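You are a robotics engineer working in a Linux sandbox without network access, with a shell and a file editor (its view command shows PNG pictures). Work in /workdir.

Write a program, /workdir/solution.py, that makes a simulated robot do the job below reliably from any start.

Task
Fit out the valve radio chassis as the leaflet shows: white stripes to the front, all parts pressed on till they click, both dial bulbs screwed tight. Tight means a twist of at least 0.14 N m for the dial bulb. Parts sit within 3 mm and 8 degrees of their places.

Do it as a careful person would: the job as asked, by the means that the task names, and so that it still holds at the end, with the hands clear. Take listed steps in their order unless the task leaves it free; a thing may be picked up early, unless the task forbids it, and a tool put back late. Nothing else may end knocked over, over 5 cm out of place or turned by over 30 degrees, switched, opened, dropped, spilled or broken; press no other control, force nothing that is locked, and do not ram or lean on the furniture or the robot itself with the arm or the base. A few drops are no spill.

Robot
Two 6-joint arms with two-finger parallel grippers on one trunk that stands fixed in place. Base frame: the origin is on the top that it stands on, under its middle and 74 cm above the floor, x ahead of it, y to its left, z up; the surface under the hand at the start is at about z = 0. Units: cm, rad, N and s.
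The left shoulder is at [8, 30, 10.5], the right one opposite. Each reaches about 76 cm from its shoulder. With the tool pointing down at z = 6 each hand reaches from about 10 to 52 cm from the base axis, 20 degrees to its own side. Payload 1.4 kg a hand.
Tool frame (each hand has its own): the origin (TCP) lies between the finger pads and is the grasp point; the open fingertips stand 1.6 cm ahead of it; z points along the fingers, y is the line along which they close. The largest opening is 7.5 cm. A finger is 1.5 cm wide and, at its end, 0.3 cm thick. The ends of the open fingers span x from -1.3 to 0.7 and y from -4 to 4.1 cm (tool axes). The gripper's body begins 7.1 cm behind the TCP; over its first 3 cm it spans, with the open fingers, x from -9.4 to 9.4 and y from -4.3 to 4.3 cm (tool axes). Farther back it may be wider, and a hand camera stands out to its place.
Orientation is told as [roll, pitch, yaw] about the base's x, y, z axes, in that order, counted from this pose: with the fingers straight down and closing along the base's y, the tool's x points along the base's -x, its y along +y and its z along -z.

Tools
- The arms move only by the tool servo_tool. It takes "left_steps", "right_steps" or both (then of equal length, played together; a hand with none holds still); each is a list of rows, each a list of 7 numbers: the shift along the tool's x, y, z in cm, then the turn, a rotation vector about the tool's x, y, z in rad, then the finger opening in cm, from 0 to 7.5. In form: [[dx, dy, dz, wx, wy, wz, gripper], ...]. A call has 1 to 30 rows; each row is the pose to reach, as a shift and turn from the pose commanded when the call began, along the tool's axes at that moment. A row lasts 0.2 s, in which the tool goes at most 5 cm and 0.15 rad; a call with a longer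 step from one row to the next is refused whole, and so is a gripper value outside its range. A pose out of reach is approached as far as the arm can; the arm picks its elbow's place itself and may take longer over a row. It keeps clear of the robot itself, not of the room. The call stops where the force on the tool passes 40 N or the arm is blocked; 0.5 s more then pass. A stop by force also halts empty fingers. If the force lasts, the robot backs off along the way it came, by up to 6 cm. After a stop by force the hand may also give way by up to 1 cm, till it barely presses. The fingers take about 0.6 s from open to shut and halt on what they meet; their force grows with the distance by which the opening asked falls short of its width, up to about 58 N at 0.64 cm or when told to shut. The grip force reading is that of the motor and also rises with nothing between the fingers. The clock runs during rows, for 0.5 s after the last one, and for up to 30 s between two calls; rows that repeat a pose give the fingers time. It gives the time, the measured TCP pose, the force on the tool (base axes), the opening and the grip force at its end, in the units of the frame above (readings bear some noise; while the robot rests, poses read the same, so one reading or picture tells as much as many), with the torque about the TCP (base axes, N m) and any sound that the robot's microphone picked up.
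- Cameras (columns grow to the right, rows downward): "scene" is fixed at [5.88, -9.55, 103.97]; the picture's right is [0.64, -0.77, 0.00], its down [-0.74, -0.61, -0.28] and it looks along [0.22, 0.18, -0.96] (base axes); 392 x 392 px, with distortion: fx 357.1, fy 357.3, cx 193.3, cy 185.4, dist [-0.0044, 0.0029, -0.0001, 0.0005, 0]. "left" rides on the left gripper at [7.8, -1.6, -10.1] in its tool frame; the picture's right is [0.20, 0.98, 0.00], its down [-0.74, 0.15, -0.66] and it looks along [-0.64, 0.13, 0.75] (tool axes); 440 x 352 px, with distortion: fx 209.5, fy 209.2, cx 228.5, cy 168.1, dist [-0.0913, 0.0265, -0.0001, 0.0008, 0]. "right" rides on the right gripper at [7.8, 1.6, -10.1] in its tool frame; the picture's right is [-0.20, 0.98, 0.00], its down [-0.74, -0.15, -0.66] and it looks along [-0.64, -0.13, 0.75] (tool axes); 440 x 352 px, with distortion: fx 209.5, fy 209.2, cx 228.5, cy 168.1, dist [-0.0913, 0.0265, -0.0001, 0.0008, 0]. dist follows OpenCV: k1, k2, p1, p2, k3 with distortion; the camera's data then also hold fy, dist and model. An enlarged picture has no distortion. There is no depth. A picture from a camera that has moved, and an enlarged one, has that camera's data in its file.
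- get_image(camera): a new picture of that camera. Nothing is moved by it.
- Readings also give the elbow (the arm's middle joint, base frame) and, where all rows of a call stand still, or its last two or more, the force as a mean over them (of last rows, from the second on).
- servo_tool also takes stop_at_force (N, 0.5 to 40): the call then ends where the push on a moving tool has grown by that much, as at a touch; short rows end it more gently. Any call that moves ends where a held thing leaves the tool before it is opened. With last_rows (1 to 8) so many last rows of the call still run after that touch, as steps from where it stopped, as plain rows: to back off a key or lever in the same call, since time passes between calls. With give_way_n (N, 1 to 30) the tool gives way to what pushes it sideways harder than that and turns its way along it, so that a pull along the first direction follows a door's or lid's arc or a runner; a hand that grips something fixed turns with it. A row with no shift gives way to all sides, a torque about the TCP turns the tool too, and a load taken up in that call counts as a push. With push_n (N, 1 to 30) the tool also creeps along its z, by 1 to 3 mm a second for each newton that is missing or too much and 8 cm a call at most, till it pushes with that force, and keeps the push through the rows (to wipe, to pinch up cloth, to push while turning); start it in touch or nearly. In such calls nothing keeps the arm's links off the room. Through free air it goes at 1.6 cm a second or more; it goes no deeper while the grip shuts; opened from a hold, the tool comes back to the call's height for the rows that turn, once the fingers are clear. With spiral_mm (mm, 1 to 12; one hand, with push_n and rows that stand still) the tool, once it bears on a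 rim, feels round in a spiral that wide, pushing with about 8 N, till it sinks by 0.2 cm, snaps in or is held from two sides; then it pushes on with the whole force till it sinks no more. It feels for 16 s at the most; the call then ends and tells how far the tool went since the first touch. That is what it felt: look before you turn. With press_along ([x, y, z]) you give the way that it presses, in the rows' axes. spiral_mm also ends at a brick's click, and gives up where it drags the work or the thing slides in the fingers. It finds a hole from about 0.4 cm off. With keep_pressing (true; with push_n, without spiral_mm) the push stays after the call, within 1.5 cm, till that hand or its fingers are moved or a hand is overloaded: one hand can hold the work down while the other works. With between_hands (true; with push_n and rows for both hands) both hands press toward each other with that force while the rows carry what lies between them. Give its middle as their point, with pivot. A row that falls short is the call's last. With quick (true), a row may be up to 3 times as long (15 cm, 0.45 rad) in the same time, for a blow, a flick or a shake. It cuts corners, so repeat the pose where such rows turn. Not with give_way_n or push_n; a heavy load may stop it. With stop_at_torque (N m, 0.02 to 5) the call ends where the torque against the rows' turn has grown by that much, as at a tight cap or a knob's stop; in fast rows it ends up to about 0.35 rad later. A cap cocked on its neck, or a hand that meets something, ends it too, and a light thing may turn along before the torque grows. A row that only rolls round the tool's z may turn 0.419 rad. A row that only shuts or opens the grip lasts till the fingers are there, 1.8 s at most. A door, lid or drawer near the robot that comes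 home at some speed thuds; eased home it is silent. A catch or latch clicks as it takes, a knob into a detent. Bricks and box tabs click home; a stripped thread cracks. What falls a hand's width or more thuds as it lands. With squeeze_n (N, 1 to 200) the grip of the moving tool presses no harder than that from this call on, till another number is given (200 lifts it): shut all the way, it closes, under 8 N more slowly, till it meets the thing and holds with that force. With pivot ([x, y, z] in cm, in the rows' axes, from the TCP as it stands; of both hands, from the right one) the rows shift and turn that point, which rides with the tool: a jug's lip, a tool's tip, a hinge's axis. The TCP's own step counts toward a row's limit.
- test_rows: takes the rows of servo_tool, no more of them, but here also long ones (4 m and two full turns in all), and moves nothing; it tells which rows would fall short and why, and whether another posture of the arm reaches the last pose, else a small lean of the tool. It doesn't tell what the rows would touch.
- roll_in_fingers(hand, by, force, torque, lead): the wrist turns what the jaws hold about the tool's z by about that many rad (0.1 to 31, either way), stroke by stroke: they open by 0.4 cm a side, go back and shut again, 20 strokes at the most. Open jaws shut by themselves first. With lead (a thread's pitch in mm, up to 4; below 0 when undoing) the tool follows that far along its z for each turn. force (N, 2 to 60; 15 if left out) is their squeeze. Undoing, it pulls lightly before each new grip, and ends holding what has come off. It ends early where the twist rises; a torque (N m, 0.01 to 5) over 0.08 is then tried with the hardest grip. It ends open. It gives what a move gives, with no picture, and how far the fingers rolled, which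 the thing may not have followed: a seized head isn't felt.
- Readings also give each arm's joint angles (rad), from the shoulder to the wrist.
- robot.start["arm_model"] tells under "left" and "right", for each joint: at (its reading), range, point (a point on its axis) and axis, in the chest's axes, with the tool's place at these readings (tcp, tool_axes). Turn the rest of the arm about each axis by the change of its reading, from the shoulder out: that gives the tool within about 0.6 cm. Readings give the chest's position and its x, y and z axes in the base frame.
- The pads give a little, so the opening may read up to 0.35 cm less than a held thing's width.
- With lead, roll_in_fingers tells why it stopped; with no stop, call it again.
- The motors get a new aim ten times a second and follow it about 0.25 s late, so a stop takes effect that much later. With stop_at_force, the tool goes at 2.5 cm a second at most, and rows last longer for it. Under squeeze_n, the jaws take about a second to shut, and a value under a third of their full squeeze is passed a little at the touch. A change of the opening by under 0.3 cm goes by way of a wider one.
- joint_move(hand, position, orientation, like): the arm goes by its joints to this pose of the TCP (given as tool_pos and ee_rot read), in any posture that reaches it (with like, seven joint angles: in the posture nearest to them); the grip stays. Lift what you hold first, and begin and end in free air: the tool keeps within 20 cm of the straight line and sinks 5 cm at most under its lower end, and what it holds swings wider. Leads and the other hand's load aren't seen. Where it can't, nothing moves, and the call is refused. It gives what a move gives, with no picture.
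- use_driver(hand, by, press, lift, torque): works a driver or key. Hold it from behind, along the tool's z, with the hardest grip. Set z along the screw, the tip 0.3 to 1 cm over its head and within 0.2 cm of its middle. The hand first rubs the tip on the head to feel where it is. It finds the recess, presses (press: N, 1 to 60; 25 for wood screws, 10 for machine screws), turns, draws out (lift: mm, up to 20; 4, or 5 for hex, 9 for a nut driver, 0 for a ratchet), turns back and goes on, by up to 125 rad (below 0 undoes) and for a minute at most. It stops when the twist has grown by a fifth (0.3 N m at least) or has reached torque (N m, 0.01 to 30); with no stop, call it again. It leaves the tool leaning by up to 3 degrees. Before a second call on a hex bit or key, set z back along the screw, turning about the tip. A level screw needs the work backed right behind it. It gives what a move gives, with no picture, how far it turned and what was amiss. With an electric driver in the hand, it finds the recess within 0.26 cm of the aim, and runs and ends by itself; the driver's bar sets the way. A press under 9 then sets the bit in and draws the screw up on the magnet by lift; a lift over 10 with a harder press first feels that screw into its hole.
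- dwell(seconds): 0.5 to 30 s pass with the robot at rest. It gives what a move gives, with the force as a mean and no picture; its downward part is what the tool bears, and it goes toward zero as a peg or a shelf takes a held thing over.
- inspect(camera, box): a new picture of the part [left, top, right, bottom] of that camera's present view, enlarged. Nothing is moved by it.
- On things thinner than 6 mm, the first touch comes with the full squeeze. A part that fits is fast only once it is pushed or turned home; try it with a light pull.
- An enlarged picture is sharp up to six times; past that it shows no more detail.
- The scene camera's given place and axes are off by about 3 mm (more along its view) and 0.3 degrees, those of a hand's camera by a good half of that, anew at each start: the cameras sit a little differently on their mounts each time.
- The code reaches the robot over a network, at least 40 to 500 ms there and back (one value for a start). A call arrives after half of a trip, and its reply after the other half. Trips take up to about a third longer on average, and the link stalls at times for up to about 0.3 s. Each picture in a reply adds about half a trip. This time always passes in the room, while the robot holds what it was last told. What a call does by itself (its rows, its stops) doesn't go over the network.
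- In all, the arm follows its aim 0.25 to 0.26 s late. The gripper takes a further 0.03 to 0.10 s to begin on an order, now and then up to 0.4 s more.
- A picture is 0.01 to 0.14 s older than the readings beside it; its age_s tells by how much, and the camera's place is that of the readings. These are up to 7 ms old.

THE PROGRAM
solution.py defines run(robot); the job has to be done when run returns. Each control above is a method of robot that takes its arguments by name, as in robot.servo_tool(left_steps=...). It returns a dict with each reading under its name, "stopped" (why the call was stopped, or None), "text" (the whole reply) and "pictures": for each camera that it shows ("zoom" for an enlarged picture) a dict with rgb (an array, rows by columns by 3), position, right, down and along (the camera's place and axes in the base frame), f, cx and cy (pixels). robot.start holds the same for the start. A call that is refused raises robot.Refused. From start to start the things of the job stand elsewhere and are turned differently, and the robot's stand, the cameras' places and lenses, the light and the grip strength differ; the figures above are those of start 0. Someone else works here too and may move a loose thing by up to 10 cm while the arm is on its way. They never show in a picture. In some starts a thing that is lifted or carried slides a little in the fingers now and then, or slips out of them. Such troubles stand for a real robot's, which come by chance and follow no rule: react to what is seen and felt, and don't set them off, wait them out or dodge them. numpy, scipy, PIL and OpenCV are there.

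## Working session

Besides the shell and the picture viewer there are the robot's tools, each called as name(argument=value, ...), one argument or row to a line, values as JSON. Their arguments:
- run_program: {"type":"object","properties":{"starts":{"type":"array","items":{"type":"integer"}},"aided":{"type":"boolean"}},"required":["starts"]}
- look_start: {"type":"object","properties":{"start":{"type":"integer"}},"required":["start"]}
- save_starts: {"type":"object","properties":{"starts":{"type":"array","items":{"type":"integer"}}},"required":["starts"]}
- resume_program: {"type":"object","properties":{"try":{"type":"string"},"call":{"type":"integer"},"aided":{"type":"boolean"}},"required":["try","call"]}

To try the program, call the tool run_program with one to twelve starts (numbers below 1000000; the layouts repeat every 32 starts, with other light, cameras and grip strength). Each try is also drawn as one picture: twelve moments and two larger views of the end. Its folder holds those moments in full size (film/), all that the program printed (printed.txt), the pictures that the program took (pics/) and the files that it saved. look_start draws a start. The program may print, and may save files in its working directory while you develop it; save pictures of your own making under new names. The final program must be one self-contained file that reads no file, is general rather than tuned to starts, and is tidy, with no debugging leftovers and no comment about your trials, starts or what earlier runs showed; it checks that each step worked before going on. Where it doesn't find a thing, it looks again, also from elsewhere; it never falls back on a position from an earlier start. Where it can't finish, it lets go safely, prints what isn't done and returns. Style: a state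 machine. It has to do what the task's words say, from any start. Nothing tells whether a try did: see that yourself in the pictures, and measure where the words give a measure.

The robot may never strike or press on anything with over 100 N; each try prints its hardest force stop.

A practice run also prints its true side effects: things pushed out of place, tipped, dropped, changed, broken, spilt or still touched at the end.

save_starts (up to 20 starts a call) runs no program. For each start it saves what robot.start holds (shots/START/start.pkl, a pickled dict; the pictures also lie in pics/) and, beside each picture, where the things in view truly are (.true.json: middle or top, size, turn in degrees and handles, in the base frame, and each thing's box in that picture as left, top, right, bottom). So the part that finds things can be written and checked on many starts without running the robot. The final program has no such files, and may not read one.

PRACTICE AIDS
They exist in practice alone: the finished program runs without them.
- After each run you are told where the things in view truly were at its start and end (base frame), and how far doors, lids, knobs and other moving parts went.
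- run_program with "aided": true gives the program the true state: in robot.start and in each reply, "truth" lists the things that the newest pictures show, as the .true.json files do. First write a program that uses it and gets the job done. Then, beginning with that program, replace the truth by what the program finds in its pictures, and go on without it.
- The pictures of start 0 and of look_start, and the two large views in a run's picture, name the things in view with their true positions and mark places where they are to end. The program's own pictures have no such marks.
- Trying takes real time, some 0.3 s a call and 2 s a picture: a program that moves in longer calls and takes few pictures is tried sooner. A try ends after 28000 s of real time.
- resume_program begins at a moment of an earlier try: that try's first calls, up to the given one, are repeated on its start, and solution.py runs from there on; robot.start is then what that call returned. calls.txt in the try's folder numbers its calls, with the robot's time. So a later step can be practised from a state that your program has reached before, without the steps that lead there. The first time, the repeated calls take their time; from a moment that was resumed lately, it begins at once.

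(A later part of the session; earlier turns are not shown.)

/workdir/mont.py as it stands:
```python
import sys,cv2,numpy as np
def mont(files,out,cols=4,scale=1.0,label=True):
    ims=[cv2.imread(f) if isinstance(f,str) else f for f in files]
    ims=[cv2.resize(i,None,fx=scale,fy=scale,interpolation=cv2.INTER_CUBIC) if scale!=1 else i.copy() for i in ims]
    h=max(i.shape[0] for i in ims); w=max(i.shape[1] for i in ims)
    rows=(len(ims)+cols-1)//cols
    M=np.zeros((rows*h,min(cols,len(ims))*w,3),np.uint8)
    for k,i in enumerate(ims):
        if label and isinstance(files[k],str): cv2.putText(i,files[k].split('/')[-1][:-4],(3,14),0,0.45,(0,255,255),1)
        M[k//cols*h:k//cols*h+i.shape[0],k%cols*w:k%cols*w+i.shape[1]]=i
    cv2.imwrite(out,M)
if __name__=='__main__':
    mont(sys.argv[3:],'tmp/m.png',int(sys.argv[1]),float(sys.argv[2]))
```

run_program(
  starts=[5,0],
  aided=true,
)

```text
start 5: the program crashed; ended at 295 s after 207 calls; force stops 0; side effects: none; picture: runs/010_start5/film.png
truly, at the start (base frame, cm): valve radio chassis middle [30.0, 12.0, 4.4], turned -90.0 degrees; red valve middle [27.0, 40.7, 5.8], turned -71.0 degrees; red valve middle [26.9, 33.7, 5.8], turned -116.0 degrees; gold valve middle [33.4, 40.7, 5.8], turned -106.0 degrees; clear glass valve middle [33.3, 33.7, 6.2], turned -61.0 degrees; black valve middle [39.8, 40.6, 6.0], turned -121.0 degrees; green coil middle [45.1, -3.3, 3.1], turned 108.0 degrees; yellow coil middle [61.1, -17.1, 3.1], turned 55.0 degrees; purple coil middle [47.4, 5.5, 3.1], turned 80.0 degrees; screening can middle [46.2, 40.5, 5.6], turned -91.0 degrees; screening can middle [20.6, 40.8, 5.6], turned -91.0 degrees; screening can middle [20.5, 33.8, 5.6],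 turned -91.0 degrees; blue capacitor middle [55.0, 37.6, 1.5], turned -141.0 degrees; blue capacitor middle [46.8, 13.8, 1.5], turned -123.0 degrees; dial bulb middle [26.4, -11.6, 2.7], turned -85.0 degrees; dial bulb middle [27.0, -18.6, 2.7], turned -85.0 degrees
truly, at the end (base frame, cm): valve radio chassis middle [30.0, 12.0, 4.4], turned -90.0 degrees; red valve middle [30.4, 20.4, 9.7], turned -90.0 degrees; red valve middle [26.9, 33.7, 5.8], turned -116.0 degrees; gold valve middle [33.4, 40.7, 5.8], turned -106.0 degrees; clear glass valve middle [33.3, 33.7, 6.2], turned -61.0 degrees; black valve middle [39.8, 40.6, 6.0], turned -121.0 degrees; green coil middle [45.1, -3.3, 3.1], turned 108.0 degrees; yellow coil middle [61.1, -17.1, 3.1], turned 55.0 degrees; purple coil middle [30.4, 3.6, 7.5], turned -90.0 degrees; screening can middle [30.4, 3.6, 7.8], turned -159.0 degrees; screening can middle [20.6, 40.8, 5.6], turned -91.0 degrees; screening can middle [20.5, 33.8, 5.6], turned -91.0 degrees; blue capacitor middle [55.0, 37.6, 1.5], turned -141.0 degrees; blue capacitor middle [46.8, 13.8, 1.5], turned -123.0 degrees; dial bulb middle [26.4, -11.6, 2.7], turned -85.0 degrees; dial bulb middle [27.0, -18.6, 2.7], turned -85.0 degrees
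Traceback (most recent call last):
  File "solution.py", line 1082, in run
    pickle.dump(LOG,open('log.pkl','wb'))
    ~~~~~~~~~~~^^^^^^^^^^^^^^^^^^^^^^^^^^
_pickle.PicklingError: Can't pickle <class '<run_path>.Solids'>: import of module '<run_path>' failed

start 0: the program crashed; ended at 304 s after 134 calls; force stops 0; side effects: none; picture: runs/010_start0/film.png
truly, at the start (base frame, cm): valve radio chassis middle [30.0, 12.0, 4.4], turned -90.0 degrees; red valve middle [23.1, 33.4, 5.8], turned -113.0 degrees; gold valve middle [29.3, 40.6, 5.8], turned -103.0 degrees; clear glass valve middle [29.5, 33.6, 6.2], turned -58.0 degrees; black valve middle [35.7, 40.9, 6.0], turned -118.0 degrees; green coil middle [13.4, -0.5, 3.1], turned 108.0 degrees; yellow coil middle [63.5, -18.5, 3.1], turned -135.0 degrees; purple coil middle [45.8, 9.6, 3.1], turned -21.0 degrees; screening can middle [42.1, 41.1, 5.6], turned -88.0 degrees; screening can middle [16.8, 33.1, 5.6], turned -88.0 degrees; blue capacitor middle [50.8, 26.0, 1.5], turned 169.0 degrees; blue capacitor middle [44.0, 22.4, 1.5], turned 146.0 degrees; dial bulb middle [28.4, -10.0, 2.7], turned -90.0 degrees; dial bulb middle [28.4, -17.0, 2.7], turned -90.0 degrees; brown fluted knob middle [24.3, -12.2, 3.0], turned -74.0 degrees; brown fluted knob middle [20.5, -18.8, 3.0], turned 106.0 degrees
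truly, at the end (base frame, cm): valve radio chassis middle [30.0, 12.0, 4.4], turned -90.0 degrees; red valve middle [22.9, 40.4, 5.8], turned -68.0 degrees; red valve middle [23.1, 33.4, 5.8], turned -113.0 degrees; gold valve middle [29.3, 40.6, 5.8], turned -103.0 degrees; clear glass valve middle [29.5, 33.6, 6.2], turned -58.0 degrees; black valve middle [35.7, 40.9, 6.0], turned -118.0 degrees; green coil middle [13.4, -0.5, 3.1], turned 108.0 degrees; yellow coil middle [63.5, -18.5, 3.1], turned -135.0 degrees; purple coil middle [45.8, 9.6, 3.1], turned -21.0 degrees; screening can middle [42.1, 41.1, 5.6], turned -88.0 degrees; screening can middle [16.5, 40.1, 5.6], turned -88.0 degrees; screening can middle [16.8, 33.1, 5.6], turned -88.0 degrees; blue capacitor middle [50.8, 26.0, 1.5], turned 169.0 degrees; blue capacitor middle [44.0, 22.4, 1.5], turned 146.0 degrees; dial bulb middle [22.7, 2.4, 7.0], turned -163.0 degrees; dial bulb middle [28.4, -17.0, 2.7], turned -90.0 degrees
Traceback (most recent call last):
  File "solution.py", line 1082, in run
    pickle.dump(LOG,open('log.pkl','wb'))
    ~~~~~~~~~~~^^^^^^^^^^^^^^^^^^^^^^^^^^
_pickle.PicklingError: Can't pickle <class '<run_path>.Solids'>: import of module '<run_path>' failed
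```

```bash
cd /workdir; cat runs/010_start5/out.txt | cut -c1-220
```

```text
go left cpu 0.10 3.1 
go left cpu 0.14 7.6 
 chassis 0.52 n188 surprise 0.7 [ 0.51 -1.05  0.41 -1.1  -0.8  -1.1 ]
go left cpu 0.16 11.0 
 chassis 0.69 n410 surprise 1.2 [-0.08  0.25 -0.05  0.18  0.12  0.17]
go left cpu 0.11 15.3 
 chassis 0.55 n434 surprise 1.0 [-0.04  0.08  0.06 -0.14  0.04 -0.15]
errors [ 0.23 -0.19 -0.05  0.35 -0.37  0.01  0.    0.06  0.17  0.78 -0.07  0.    0.05 -0.37 -0.3  -0.14 -0.01  0.31  0.39  0.12 -0.11 -0.21  0.59 -0.01 -0.08  0.02  0.22 -0.15  0.06 -0.22]
PICK purple coil tilt 0.0
go left cpu 0.16 21.8 
 part 0.57 [ 0.15  0.09  0.11  0.2  -0.24 -0.43]
  shut t27.7 at [-0.04 -0.09  0.01] [0. 0. 0.] F [-0. -0.  0.] w 2.98 
   grip force 57.9
  lifted t29.8 at [0.08 0.02 2.71] [ 0.1  0.2 -0.1] F [-5.  2. -2.] w 2.98 
go left cpu 0.25 36.7 
 chassis 0.53 n309 surprise 2.3 [-0.05 -0.2   0.12 -0.38 -0.14 -0.15]
 held 0.47 [-0.18 -0.13  0.07 -1.06  0.02 -0.15] axis y -0.18
 chassis 0.42 n282 surprise 2.6 [0.06 0.07 0.02 0.02 0.03 0.05]
 held 0.44 [-0.01  0.01  0.   -0.09 -0.09 -0.07] axis y -0.17
  hover (0, 0, 0) t46.2 at [-0.04  0.09  1.62] [0.1 0.1 0.1] F [ 0. -1. -1.] w 2.98 
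     down t48.5 at [ 0.01 -0.01  1.04] [-0.3 -0.3 -0.1] F [ 2. -3.  4.] w 2.98 
  hover (0.15, 0, 0) t53.9 at [0.15 0.01 1.71] [-0.2  0.1  0.1] F [-0.  0. -1.] w 2.98 
     down t56.2 at [ 0.05 -0.02  1.01] [ 0.1  0.3 -0.1] F [ 1. -1.  5.] w 2.98 
  hover (0, 0.15, 0) t62.7 at [-0.03  0.2   1.6 ] [ 0.1  0.2 -0.1] F [ 0.  0. -2.] w 2.98 
     down t65.0 at [0.03 0.01 1.1 ] [-0.5 -0.3  0.2] F [ 2. -2.  4.] w 2.98 
  hover (0.3, 0, 0) t71.2 at [0.23 0.08 1.46] [0.4 0.6 0.2] F [-1. -0.  1.] w 2.98 
     down t73.5 at [0.14 0.04 0.74] [0.2 0.4 0. ] F [ 2. -3.  5.] w 2.98 
  hover (0, -0.3, 0) t76.3 at [ 0.05 -0.32  1.74] [ 0.   0.3 -0.3] F [ 2. -2.  0.] w 2.98 
     down t78.6 at [ 0.04 -0.33  1.57] [-0.9 -0.4  0. ] F [ 2. -2.  8.] w 2.98 
  hover (0, 0, 0.15) t85.7 at [ 0.06 -0.04  1.71] [-0.1 -0.1  8.6] F [ 1. -1.  0.] w 2.97 
     down t88.0 at [0.07 0.03 1.4 ] [-0.2 -0.5  8.6] F [ 2. -2.  8.] w 2.97 
  hover (0, 0, 0) t95.3 at [-0.01 -0.05  1.63] [ 0.   0.1 -0.1] F [ 1. -1.  0.] w 2.97 
     down t97.6 at [-0.01 -0.06  1.07] [-0.2 -0.3 -0.1] F [ 2. -3.  4.] w 2.97 
  press 4 t99.3 at [-0.01 -0.05  1.  ] [-0.3 -0.1  0. ] F [-0.  0.  4.] w 2.97 
  press 9 t101.0 at [-0.06 -0.08  0.51] [-0.1  0.2 -0.1] F [0. 0. 9.] w 2.97 
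  press 14 t102.9 at [-0.11 -0.11 -0.04] [-0.   0.3 -0.1] F [-0.  1. 13.] w 2.97 ['heard: snap']
  press 19 t104.8 at [-0.08 -0.08 -0.09] [-0.1  0.3  0. ] F [ 1. -0. 20.] w 2.97 
  press 24 t106.4 at [-0.02 -0.04 -0.18] [-0.2  0.2  0.1] F [-1.  1. 24.] w 2.97 
  press 29 t108.1 at [-0.21  0.07 -0.42] [ 0.1  0.6 -0. ] F [-1.  1. 28.] w 2.97 
  press 34 t109.8 at [-0.2   0.11 -0.72] [0.5 1.  0. ] F [-1.  0. 31.] w 2.97 
  eased t113.1 at [ 0.   -0.    0.13] [-0.1 -0.1 -0. ] F [ 1. -1.  1.] w 2.97 
 chassis 0.56 n255 surprise 1.3 [-0.05 -0.03  0.   -0.09 -0.01  0.02]
 held 0.38 [-0.02 -0.01 -0.    0.32 -0.36 -0.09] axis y -0.17
  seen t113.1 at [0.03 0.   0.12] [-0.4  0.3  0. ] F [ 1. -1.  1.] w 2.97 
  open t116.1 at [0.03 0.   0.12] [-0.4  0.3  0. ] F [-1.  1. -1.] w 4.68 
 chassis 0.53 n329 surprise 1.6 [0.02 0.07 0.04 0.01 0.03 0.05]
 left at 0.49 [ 0.02  0.04  0.21 -0.32  0.4  -0.16]
PICK red valve tilt 0.0
go left cpu 0.12 123.1 
 part 0.57 [-0.35  0.03 -0.26  0.    0.18  0.28]
  shut t129.0 at [-0.03  0.03  0.01] [ 0.2  0.1 -0. ] F [-0. -0.  2.] w 3.29 
   grip force 57.9
  lifted t131.1 at [-0.13 -0.15  2.19] [-0.2  0.7 -0.1] F [-0. -0. -2.] w 3.29 
go left cpu 0.48 134.8 
 chassis 0.73 n341 surprise 2.1 [-0.08 -0.17  0.09 -0.15 -0.06 -0.11]
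 held 0.55 [ 0.01 -0.03 -0.11 -1.22 -0.73  0.1 ] axis y -0.17
 chassis 0.75 n310 surprise 2.1 [-0.07  0.02 -0.01 -0.07  0.05  0.05]
 held 0.55 [ 0.   -0.01 -0.01  0.04 -0.06  0.03] axis y -0.17
  hover (0, 0, 0) t144.2 at [ 0.06 -0.01  1.7 ] [-0.  0.  0.] F [ 2. -1.  0.] w 3.28 
     down t146.4 at [0.09 0.02 1.07] [-0.  -0.5 -0.1] F [ 2. -1.  3.] w 3.28 
  hover (0.15, 0, 0) t151.9 at [0.17 0.01 1.72] [ 0.1  0.1 -0. ] F [-1.  0.  0.] w 3.28 
     down t154.2 at [0.12 0.05 0.97] [0.2 0.3 0. ] F [ 1. -0.  4.] w 3.28 
  hover (0, 0.15, 0) t160.5 at [0.08 0.12 1.78] [-0.1 -0.3  0. ] F [ 2. -1.  0.] w 3.28 
     down t162.8 at [0.11 0.14 0.99] [-0.1 -0.3  0. ] F [ 3. -1.  4.] w 3.28 
  hover (0.3, 0, 0) t167.4 at [0.32 0.01 1.74] [-0.   0.1 -0. ] F [-1. -1.  0.] w 3.28 
     down t169.7 at [ 0.47 -0.02  1.46] [-0.1 -0.3  0. ] F [ 2. -1. 10.] w 3.28 
  hover (0, -0.3, 0) t176.0 at [ 0.03 -0.29  1.73] [-0.  -0.1  0.1] F [ 1.  0. -1.] w 3.28 
     down t178.3 at [ 0.14 -0.31  1.49] [-0.3 -1.   0.1] F [ 3. -0.  7.] w 3.28 
  hover (0, 0, 0.15) t184.8 at [0.01 0.02 1.72] [0.  0.1 8.9] F [-1. -0. -2.] w 3.27 
     down t187.1 at [ 0.11 -0.    1.46] [-0.2 -0.5  8.8] F [ 2. -1.  9.] w 3.27 
  hover (0, 0, 0) t194.3 at [-0.08  0.01  1.63] [ 0.1  0.4 -0.2] F [-1.  2. -1.] w 3.27 
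     down t196.6 at [0.1 0.1 1. ] [ 0.1 -0.5 -0.1] F [ 2. -1.  4.] w 3.27 
  press 4 t198.1 at [0.11 0.13 0.8 ] [ 0.2 -0.4 -0. ] F [1. 0. 4.] w 3.27 
  press 9 t200.0 at [0.13 0.18 0.46] [ 0.3 -0.2  0. ] F [-0. -0.  8.] w 3.27 
  press 14 t201.7 at [ 0.14  0.2  -0.08] [ 0.5  0.1 -0. ] F [-1. -0. 13.] w 3.27 ['heard: snap']
  press 19 t203.4 at [ 0.14  0.19 -0.12] [ 0.5  0.1 -0.1] F [ 0.  0. 20.] w 3.27 
  press 24 t204.9 at [ 0.11  0.2  -0.18] [ 0.6  0.  -0.1] F [ 1. -0. 25.] w 3.27 
  press 29 t206.4 at [-0.02  0.3  -0.41] [ 0.8  0.4 -0.1] F [-1. -0. 27.] w 3.27 
  press 34 t207.9 at [-0.09  0.31 -0.6 ] [ 0.9  0.8 -0.1] F [-0. -1. 32.] w 3.27 
  eased t210.6 at [0.06 0.12 0.01] [ 0.3  0.  -0.1] F [-1.  0. -0.] w 3.27 
 chassis 0.75 n263 surprise 1.2 [-0.04  0.02 -0.02 -0.    0.04 -0.05]
 held 0.49 [ 0.03 -0.08  0.02  0.82  0.45 -0.03] axis y -0.15
  seen t210.6 at [0.04 0.01 0.02] [-0.5  0.4 -0. ] F [-1.  0. -0.] w 3.27 
  open t213.4 at [0.04 0.01 0.02] [-0.5  0.4 -0. ] F [-1.  0. -0.] w 4.97 
 chassis 0.74 n407 surprise 1.1 [-0.03  0.06  0.    0.04  0.03  0.05]
 left at 0.55 [ 0.04  0.02 -0.1  -0.47  0.59  0.18]
PICK screening can tilt 0.2
go left cpu 0.11 218.9 
 part 0.59 [-0.27  0.3  -0.06  0.19  0.25  0.15]
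  shut t225.5 at [-0.02  0.05 -0.02] [0. 0. 0.] F [1. 0. 0.] w 4.32 
   grip force 57.9
  lifted t227.6 at [-0.1   0.01  2.57] [-0. -0. -0.] F [-2. -1. -2.] w 4.32 
go left cpu 0.12 231.0 
 chassis 0.64 n323 surprise 1.3 [ 0.01 -0.09  0.01 -0.1   0.02 -0.07]
 held 0.69 [-0.02 -0.14 -0.02 -0.25 -0.19  0.2 ] axis y -0.17
 chassis 0.65 n265 surprise 1.9 [ 0.07  0.03  0.03 -0.09  0.03  0.05]
 held 0.65 [-0.   -0.    0.   -0.02 -0.11 -0.08] axis y -0.17
  hover (0, 0, 0) t247.4 at [-0.02 -0.06  1.2 ] [ 0.1 -0.1  0. ] F [-1.  1. -2.] w 4.32 
     down t249.9 at [-0.12  0.02  0.15] [-0.1 -0.  -0.2] F [-1. -0.  2.] w 4.32 
  hover (0.3, 0, 0) t256.4 at [ 0.25 -0.01  1.01] [-0.1  0.2 -0.1] F [-1.  1. -1.] w 4.32 
     down t258.7 at [ 0.31 -0.01  0.92] [ 0.1 -0.2  0.1] F [ 2. -1. 10.] w 4.32 
  hover (0, -0.3, 0) t265.3 at [ 0.04 -0.29  1.15] [ 0.  -0.1 -0.1] F [ 2. -2.  1.] w 4.32 
     down t267.6 at [-0.03 -0.21  0.22] [ 0.3 -0.1  0.1] F [ 2. -1.  1.] w 4.32 
  hover (0, 0, 0) t272.2 at [ 0.03 -0.02  1.15] [ 0.  -0.1 -0.1] F [ 0. -1.  1.] w 4.32 
     down t274.5 at [-0.08 -0.01  0.07] [-0.2  0.2 -0. ] F [ 1. -1.  4.] w 4.32 ['heard: snap']
  press 4 t276.0 at [-0.09 -0.02  0.05] [-0.   0.3 -0.1] F [ 2. -2.  8.] w 4.32 
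  press 9 t277.7 at [-0.13 -0.07 -0.01] [-0.1  0.2 -0.1] F [ 1. -2. 12.] w 4.32 
  press 14 t279.4 at [-0.16 -0.08 -0.08] [-0.1  0.3 -0.2] F [ 1. -1. 15.] w 4.32 
  press 19 t281.1 at [-0.17 -0.1  -0.13] [-0.2  0.3 -0.2] F [-1.  1. 19.] w 4.32 
  press 24 t282.7 at [-0.29 -0.13 -0.26] [-0.3  0.5 -0.2] F [-1. -0. 23.] w 4.32 
  press 29 t284.4 at [-0.45 -0.21 -0.68] [-0.6  1.3 -0.2] F [-0. -1. 27.] w 4.27 
  press 34 t286.1 at [-0.47 -0.25 -0.75] [-0.6  1.3 -0.2] F [ 1. -1. 32.] w 4.27 
  eased t289.6 at [-0.09  0.01  0.08] [ 0.1  0.  -0.2] F [-2.  1. -0.] w 4.27 
 chassis 0.65 n265 surprise 1.0 [ 0.02  0.01 -0.02 -0.03  0.04  0.  ]
 held 0.60 [-0.03 -0.03  0.    0.33 -0.08 -0.04] axis y -0.17
  seen t289.6 at [-0.05 -0.03  0.1 ] [-0.2 -0.2 -0.2] F [-2.  1. -0.] w 4.27 
  open t292.7 at [-0.05 -0.03  0.1 ] [-0.2 -0.2 -0.2] F [-1.  0. -0.] w 6.0 
 chassis 0.59 n346 surprise 0.8 [ 0.04 -0.   -0.02 -0.01 -0.01 -0.04]
 left at 0.65 [-0.07  0.06  0.22 -0.11  0.14  0.28]
```

```bash
cd /workdir && cat runs/010_start0/out.txt | grep -v -E "^(left|chest|right_(el|j|ee))" | cut -c1-420; python3 mont.py 5 0.58 runs/010_start5/v0[3-9]*.png runs/010_start5/v1*.png runs/010_start0/v0[3-9]*.png runs/010_start0/v1*.png
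```

```text
go left cpu 0.11 3.5 
go right cpu 0.12 6.2 
go right cpu 0.16 10.3 
 chassis 0.63 n145 surprise 1.3 [ 0.83 -2.63 -1.5  -3.44  0.27 -0.81]
go right cpu 0.15 13.4 
 chassis 0.59 n409 surprise 2.8 [ 0.25 -0.36  0.42 -0.48  0.94  0.82]
go right cpu 0.10 17.4 
 chassis 0.69 n437 surprise 1.8 [-0.27 -0.15 -0.18 -0.43  0.32  0.1 ]
errors [-0.23 -0.38 -0.16 -1.48 -0.54  0.3   0.    0.01  0.16  0.51  0.09 -0.   -2.15  0.6  -0.79 -0.11 -0.79 -0.3  -0.87  0.98  0.04 -0.3  -0.49 -0.02 -0.2   0.16 -0.04 -0.3  -0.29  0.15]
PICK brown fluted knob tilt 0.0
go right cpu 0.15 20.7 
 part 0.29 [ 0.    0.09 -0.07  0.14  0.06  1.2 ]
  shut t26.2 at [-0.03 -0.01 -0.16] [ 0.  -0.1  0.3] F [-1.  0.  1.] w 2.5 
   grip force 58.4
  lifted t28.3 at [-0.18  0.06  2.12] [-0.2  0.8  0. ] F [-1. -0. -2.] w 2.5 
go right cpu 0.19 32.0 
 chassis 0.14 n296 surprise 0.5 [-0.    0.06  0.07  0.07 -0.08  0.07]
 held 0.38 [ 0.11 -0.08  0.09 -0.3  -0.27  0.04] axis y -0.08
 chassis 0.17 n265 surprise 0.6 [ 0.07 -0.03  0.06 -0.08  0.03 -0.06]
 held 0.38 [ 0.01 -0.02  0.   -0.04 -0.04  0.  ] axis y -0.1
  hover (0, 0, 0) t41.5 at [ 0.01 -0.02  0.99] [0.  0.3 0.1] F [ 0.  0. -0.] w 2.5 
     down t43.8 at [0.04 0.02 0.57] [-0.2 -0.4  0.1] F [2. 3. 4.] w 2.5 ['heard: snap']
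  hover (0.15, 0, 0) t50.2 at [0.09 0.03 1.35] [ 0.1 -0.1  0. ] F [-1. -1. -0.] w 2.5 
     down t52.5 at [0.04 0.04 0.56] [ 0.   0.2 -0. ] F [ 1. -0.  5.] w 2.5 ['heard: snap']
  hover (0, 0.15, 0) t59.0 at [-0.02  0.02  1.45] [-0.  -0.1 -0.1] F [ 2.  2. -0.] w 2.5 
     down t61.4 at [0.03 0.06 0.63] [-0.7 -0.3  0. ] F [4. 5. 3.] w 2.5 ['heard: snap']
  hover (0.3, 0, 0) t67.9 at [0.16 0.03 1.53] [ 0.1  0.3 -0.1] F [ 1.  0. -0.] w 2.49 
     down t70.2 at [0.05 0.07 0.61] [-0.1  0.2  0. ] F [ 0. -0.  1.] w 2.49 ['heard: snap']
  hover (0, -0.3, 0) t76.6 at [-0.06 -0.21  1.35] [0.4 0.1 0.2] F [-1. -2. -2.] w 2.49 
     down t79.0 at [-0.04 -0.21  0.74] [ 0.1 -0.4  0.1] F [0. 1. 1.] w 2.49 
  hover (0, 0, 0) t85.5 at [-0.02 -0.07  1.43] [ 0.1 -0.1 -0.1] F [-0. -1. -1.] w 2.49 
     down t87.8 at [0.02 0.02 0.58] [-0.3  0.   0. ] F [2. 4. 7.] w 2.49 ['heard: snap']
  press 4 t89.3 at [ 0.01 -0.05  0.54] [-0.2 -0.  -0. ] F [1. 3. 7.] w 2.49 
  press 9 t91.0 at [ 0.01 -0.05  0.52] [-0.2 -0.2 -0.1] F [-0.  0. 11.] w 2.49 
  press 14 t92.7 at [0.04 0.02 0.47] [-0.3 -0.2  0. ] F [-0.  0. 16.] w 2.49 
  press 19 t94.4 at [0.04 0.02 0.42] [-0.2 -0.2 -0.1] F [ 0.  3. 21.] w 2.49 
  press 24 t96.1 at [0.01 0.03 0.36] [-0.2 -0.  -0. ] F [-1.  0. 25.] w 2.49 
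  press 29 t97.8 at [-0.14  0.1   0.09] [-0.1  0.3 -0. ] F [-1.  1. 30.] w 2.49 
  press 34 t99.7 at [-0.18  0.13 -0.2 ] [0.  0.8 0. ] F [-1.  0. 33.] w 2.49 
  eased t103.2 at [ 0.01 -0.1   0.59] [-0.5 -0.5 -0. ] F [-0. -0.  2.] w 2.49 
 chassis 0.21 n256 surprise 1.2 [ 0.11 -0.06  0.18 -0.09 -0.16  0.08]
 held 0.41 [ 0.01 -0.01  0.01 -0.24 -0.2   0.08] axis y -0.12
  seen t103.2 at [ 0.01 -0.12  0.57] [-0.2 -0.6 -0.1] F [-0. -0.  2.] w 2.49 
  open t106.1 at [ 0.01 -0.12  0.57] [-0.2 -0.6 -0.1] F [ 0.  0. -0.] w 4.16 
 chassis 0.76 n339 surprise 2.3 [ 0.1   0.14  0.38  0.25 -0.16  0.17]
 left at 0.61 [ 0.01 -0.03  0.15  2.2   0.08  0.5 ]
PICK dial bulb tilt 0.0
go right cpu 0.10 111.8 
 part 0.54 [-0.1   0.04  0.03 -0.28  0.4  -4.41]
  shut t116.8 at [-0.02  0.01 -0.01] [-0.   0.  -0.3] F [-1.  0.  1.] w 1.34 
   grip force 58.2
  lifted t118.9 at [-0.15 -0.1   1.96] [-0.8  0.9  0.1] F [-1. -0. -2.] w 1.34 
go right cpu 0.20 121.2 
 chassis 0.56 n248 surprise 1.7 [-0.09  0.1  -0.01 -0.01  0.    0.17]
 held 0.37 [ 0.01 -0.08 -0.    0.07 -0.36  0.01] axis y -0.08
 chassis 0.56 n225 surprise 1.7 [-0.05  0.05 -0.01 -0.03  0.06  0.06]
 held 0.34 [-0.01  0.02 -0.01  0.06  0.11  0.  ] axis y -0.06
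  hover (0, 0, 0) t123.9 at [-0.03 -0.01  1.18] [-0.1  0.1 -0.3] F [ 1. -0. -1.] w 1.34 
     down t126.7 at [-0.17 -0.05  0.75] [-0.1  0.3  0.1] F [2. 3. 9.] w 1.34 
  hover (0.15, 0, 0) t133.3 at [ 0.14 -0.02  1.12] [-0.   0.  -0.1] F [1. 1. 1.] w 1.34 
     down t135.6 at [0.12 0.01 1.07] [ 0.3 -0.4 -0.1] F [ 1.  2. 10.] w 1.34 
  hover (0, 0.15, 0) t141.1 at [0.02 0.12 1.15] [ 0.1  0.  -0. ] F [ 1. -0. -1.] w 1.34 
     down t143.4 at [0.04 0.16 1.07] [-0.  -0.4  0.1] F [ 2.  3. 10.] w 1.34 
  hover (0.3, 0, 0) t150.1 at [0.24 0.02 1.14] [-0.  -0.1  0. ] F [-2. -2.  2.] w 1.34 
     down t152.4 at [ 0.29 -0.02  1.05] [ 0.3 -0.2  0. ] F [ 1.  2. 10.] w 1.34 
  hover (0, -0.3, 0) t159.1 at [-0.05 -0.29  1.02] [ 0.1  0.1 -0. ] F [-0.  3. -0.] w 1.34 
     down t161.4 at [-0.03 -0.19  0.76] [ 0.4  0.  -0.1] F [1. 4. 5.] w 1.34 
  hover (0, 0, 0) t167.8 at [-0.04 -0.1   1.1 ] [-0.2  0.1 -0. ] F [-2. -4. -1.] w 1.34 
     down t170.2 at [-0.15 -0.07  0.75] [-0.2  0.1  0. ] F [2. 2. 8.] w 1.34 
  press 4 t171.4 at [-0.08 -0.1   0.75] [-0.2  0.1 -0.1] F [0. 0. 6.] w 1.34 
  eased t173.0 at [-0.12 -0.09  0.75] [-0.1  0.2 -0.1] F [2. 2. 5.] w 1.34 
 chassis 0.50 n205 surprise 1.5 [ 0.04 -0.02 -0.   -0.07  0.02  0.01]
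 held 0.47 [ 0.07  0.03 -0.05 -0.11  1.01  0.02] axis y -0.03
  seen t173.0 at [-0.23 -0.08  0.79] [-0.7  1.  -0.1] F [2. 2. 5.] w 1.34 
  rolled t234.9 at [-0.23  0.01 -0.99] [   0.2   -0.2 -119.3] F [2. 1. 0.] w 7.42 ['fingers rolled: 1.78', 'strokes: 4']
clock: 234.9
right_tool_pos: [23.29, 0.62, 6.59]
right_force: [0.3, 0.4, 1.5]
right_mean force: [1.62, 1.0, 0.32]
right_torque: [-0.04, -0.01, 0.01]
right_gripper_width: 7.42
right_gripper_force: 0.1
fingers rolled: 1.78
strokes: 4
  rolled t295.1 at [-1.35 -0.82 -1.83] [ -3.7   0.8 -96.3] F [-2.  0.  2.] w 4.8 ['fingers rolled: 0.017', 'strokes: 1', 'stopped: the grip shut on nothing']
clock: 295.1
right_tool_pos: [22.63, -0.45, 5.98]
right_force: [-2.6, -0.2, 1.6]
right_mean force: [-1.55, 0.31, 1.63]
right_torque: [-0.12, -0.03, -0.13]
right_gripper_width: 4.8
right_gripper_force: 10.0
fingers rolled: 0.017
strokes: 1
stopped: the grip shut on nothing
  rolled t297.2 at [-1.13  0.08 -1.66] [ -2.3   2.  -98.9] F [-2.  1.  1.] w 3.48 ['fingers rolled: 0.0', 'strokes: 0', 'stopped: the jaws are shut, and hold nothing']
clock: 297.2
right_tool_pos: [22.55, 0.42, 6.08]
right_force: [-0.9, 1.3, 0.4]
right_mean force: [-1.7, 1.03, 0.89]
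right_torque: [0.02, 0.0, -0.18]
right_gripper_width: 3.48
right_gripper_force: 8.9
fingers rolled: 0.0
strokes: 0
stopped: the jaws are shut, and hold nothing
  open t300.1 at [-0.23 -0.08  0.79] [-0.7  1.  -0.1] F [-1.  1.  0.] w 3.11 
 chassis 0.51 n299 surprise 2.8 [-0.03 -0.27 -0.05 -0.26  0.13  0.07]
 left at 0.58 [-0.07  0.06  0.64  0.44  0.8  -0.39]
```

View /workdir/tmp/m.png

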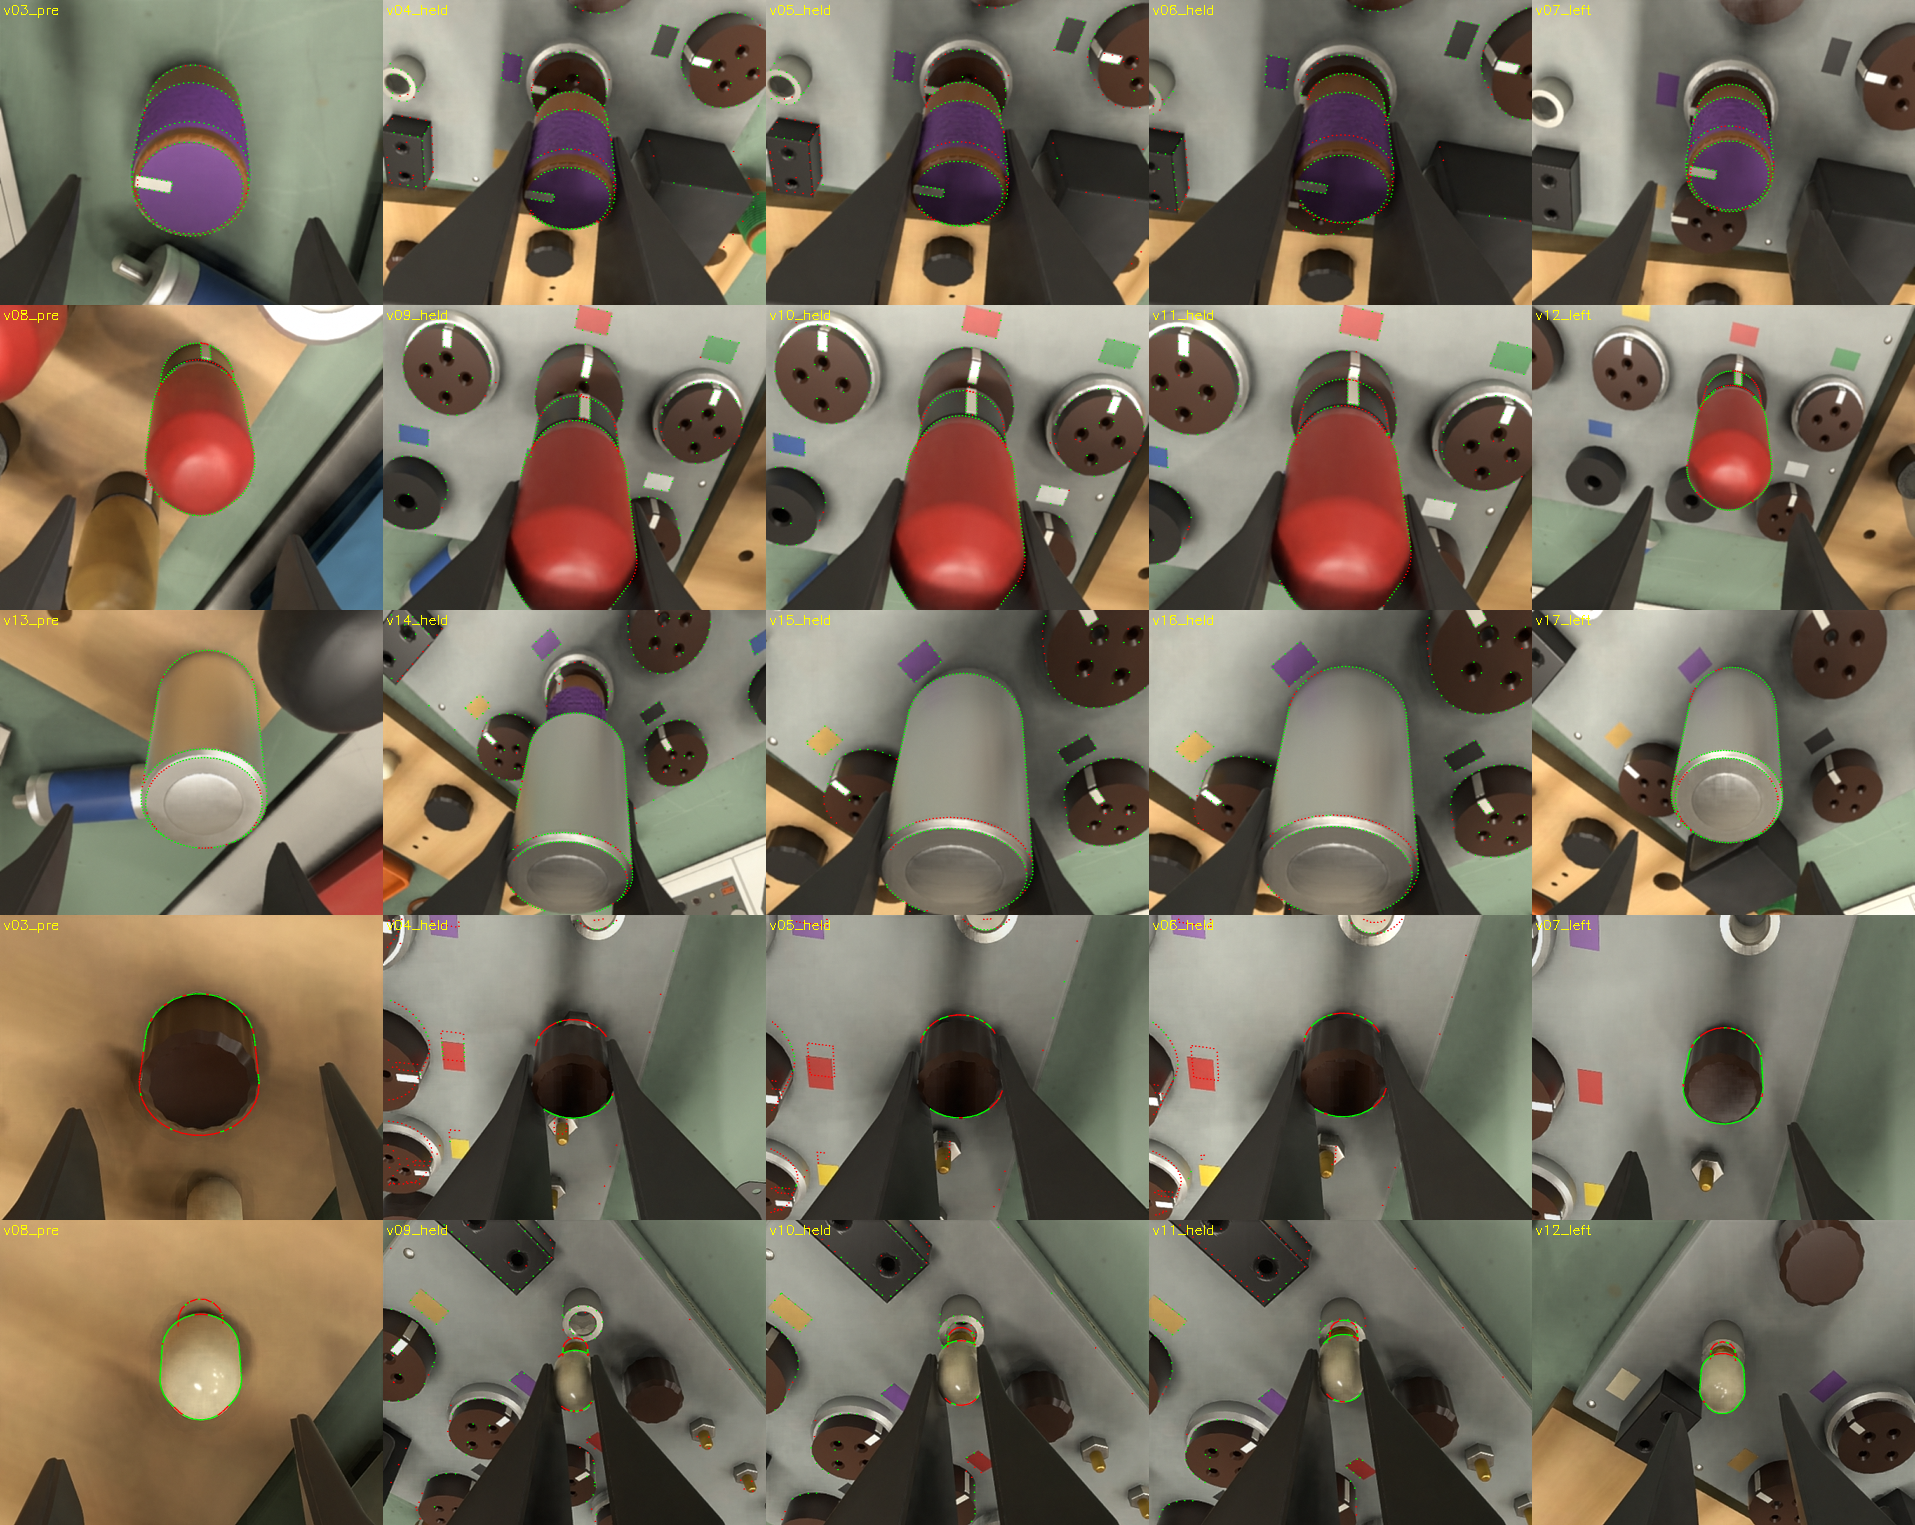

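```bash
cd /workdir && tail -12 runs/010_start0/calls.txt | cut -c1-260; ls runs/010_start0 runs/010_start0/film; python3 mont.py 3 1 runs/010_start0/film/*{08,09,10,11,12}*.png runs/010_start0/v12_left.png
```

```text
123 170.2 s servo_tool
124 171.4 s servo_tool
125 173.0 s servo_tool
126 173.2 s inspect
127 234.9 s roll_in_fingers
128 295.1 s roll_in_fingers
129 297.2 s roll_in_fingers
130 298.7 s servo_tool
131 300.1 s servo_tool
132 302.4 s servo_tool
133 303.3 s joint_move
134 303.4 s inspect
runs/010_start0:
calls.txt
film
film.png
log.pkl
out.txt
pics
printed.txt
solution.py
v00_cal.png
v01_cal.png
v02_cal.png
v03_pre.png
v04_held.png
v05_held.png
v06_held.png
v07_left.png
v08_pre.png
v09_held.png
v10_held.png
v11_held.png
v12_left.png

runs/010_start0/film:
00_0s.png
01_21s.png
02_32s.png
03_49s.png
04_61s.png
05_79s.png
06_91s.png
07_112s.png
08_127s.png
09_153s.png
10_170s.png
11_304s.png
```

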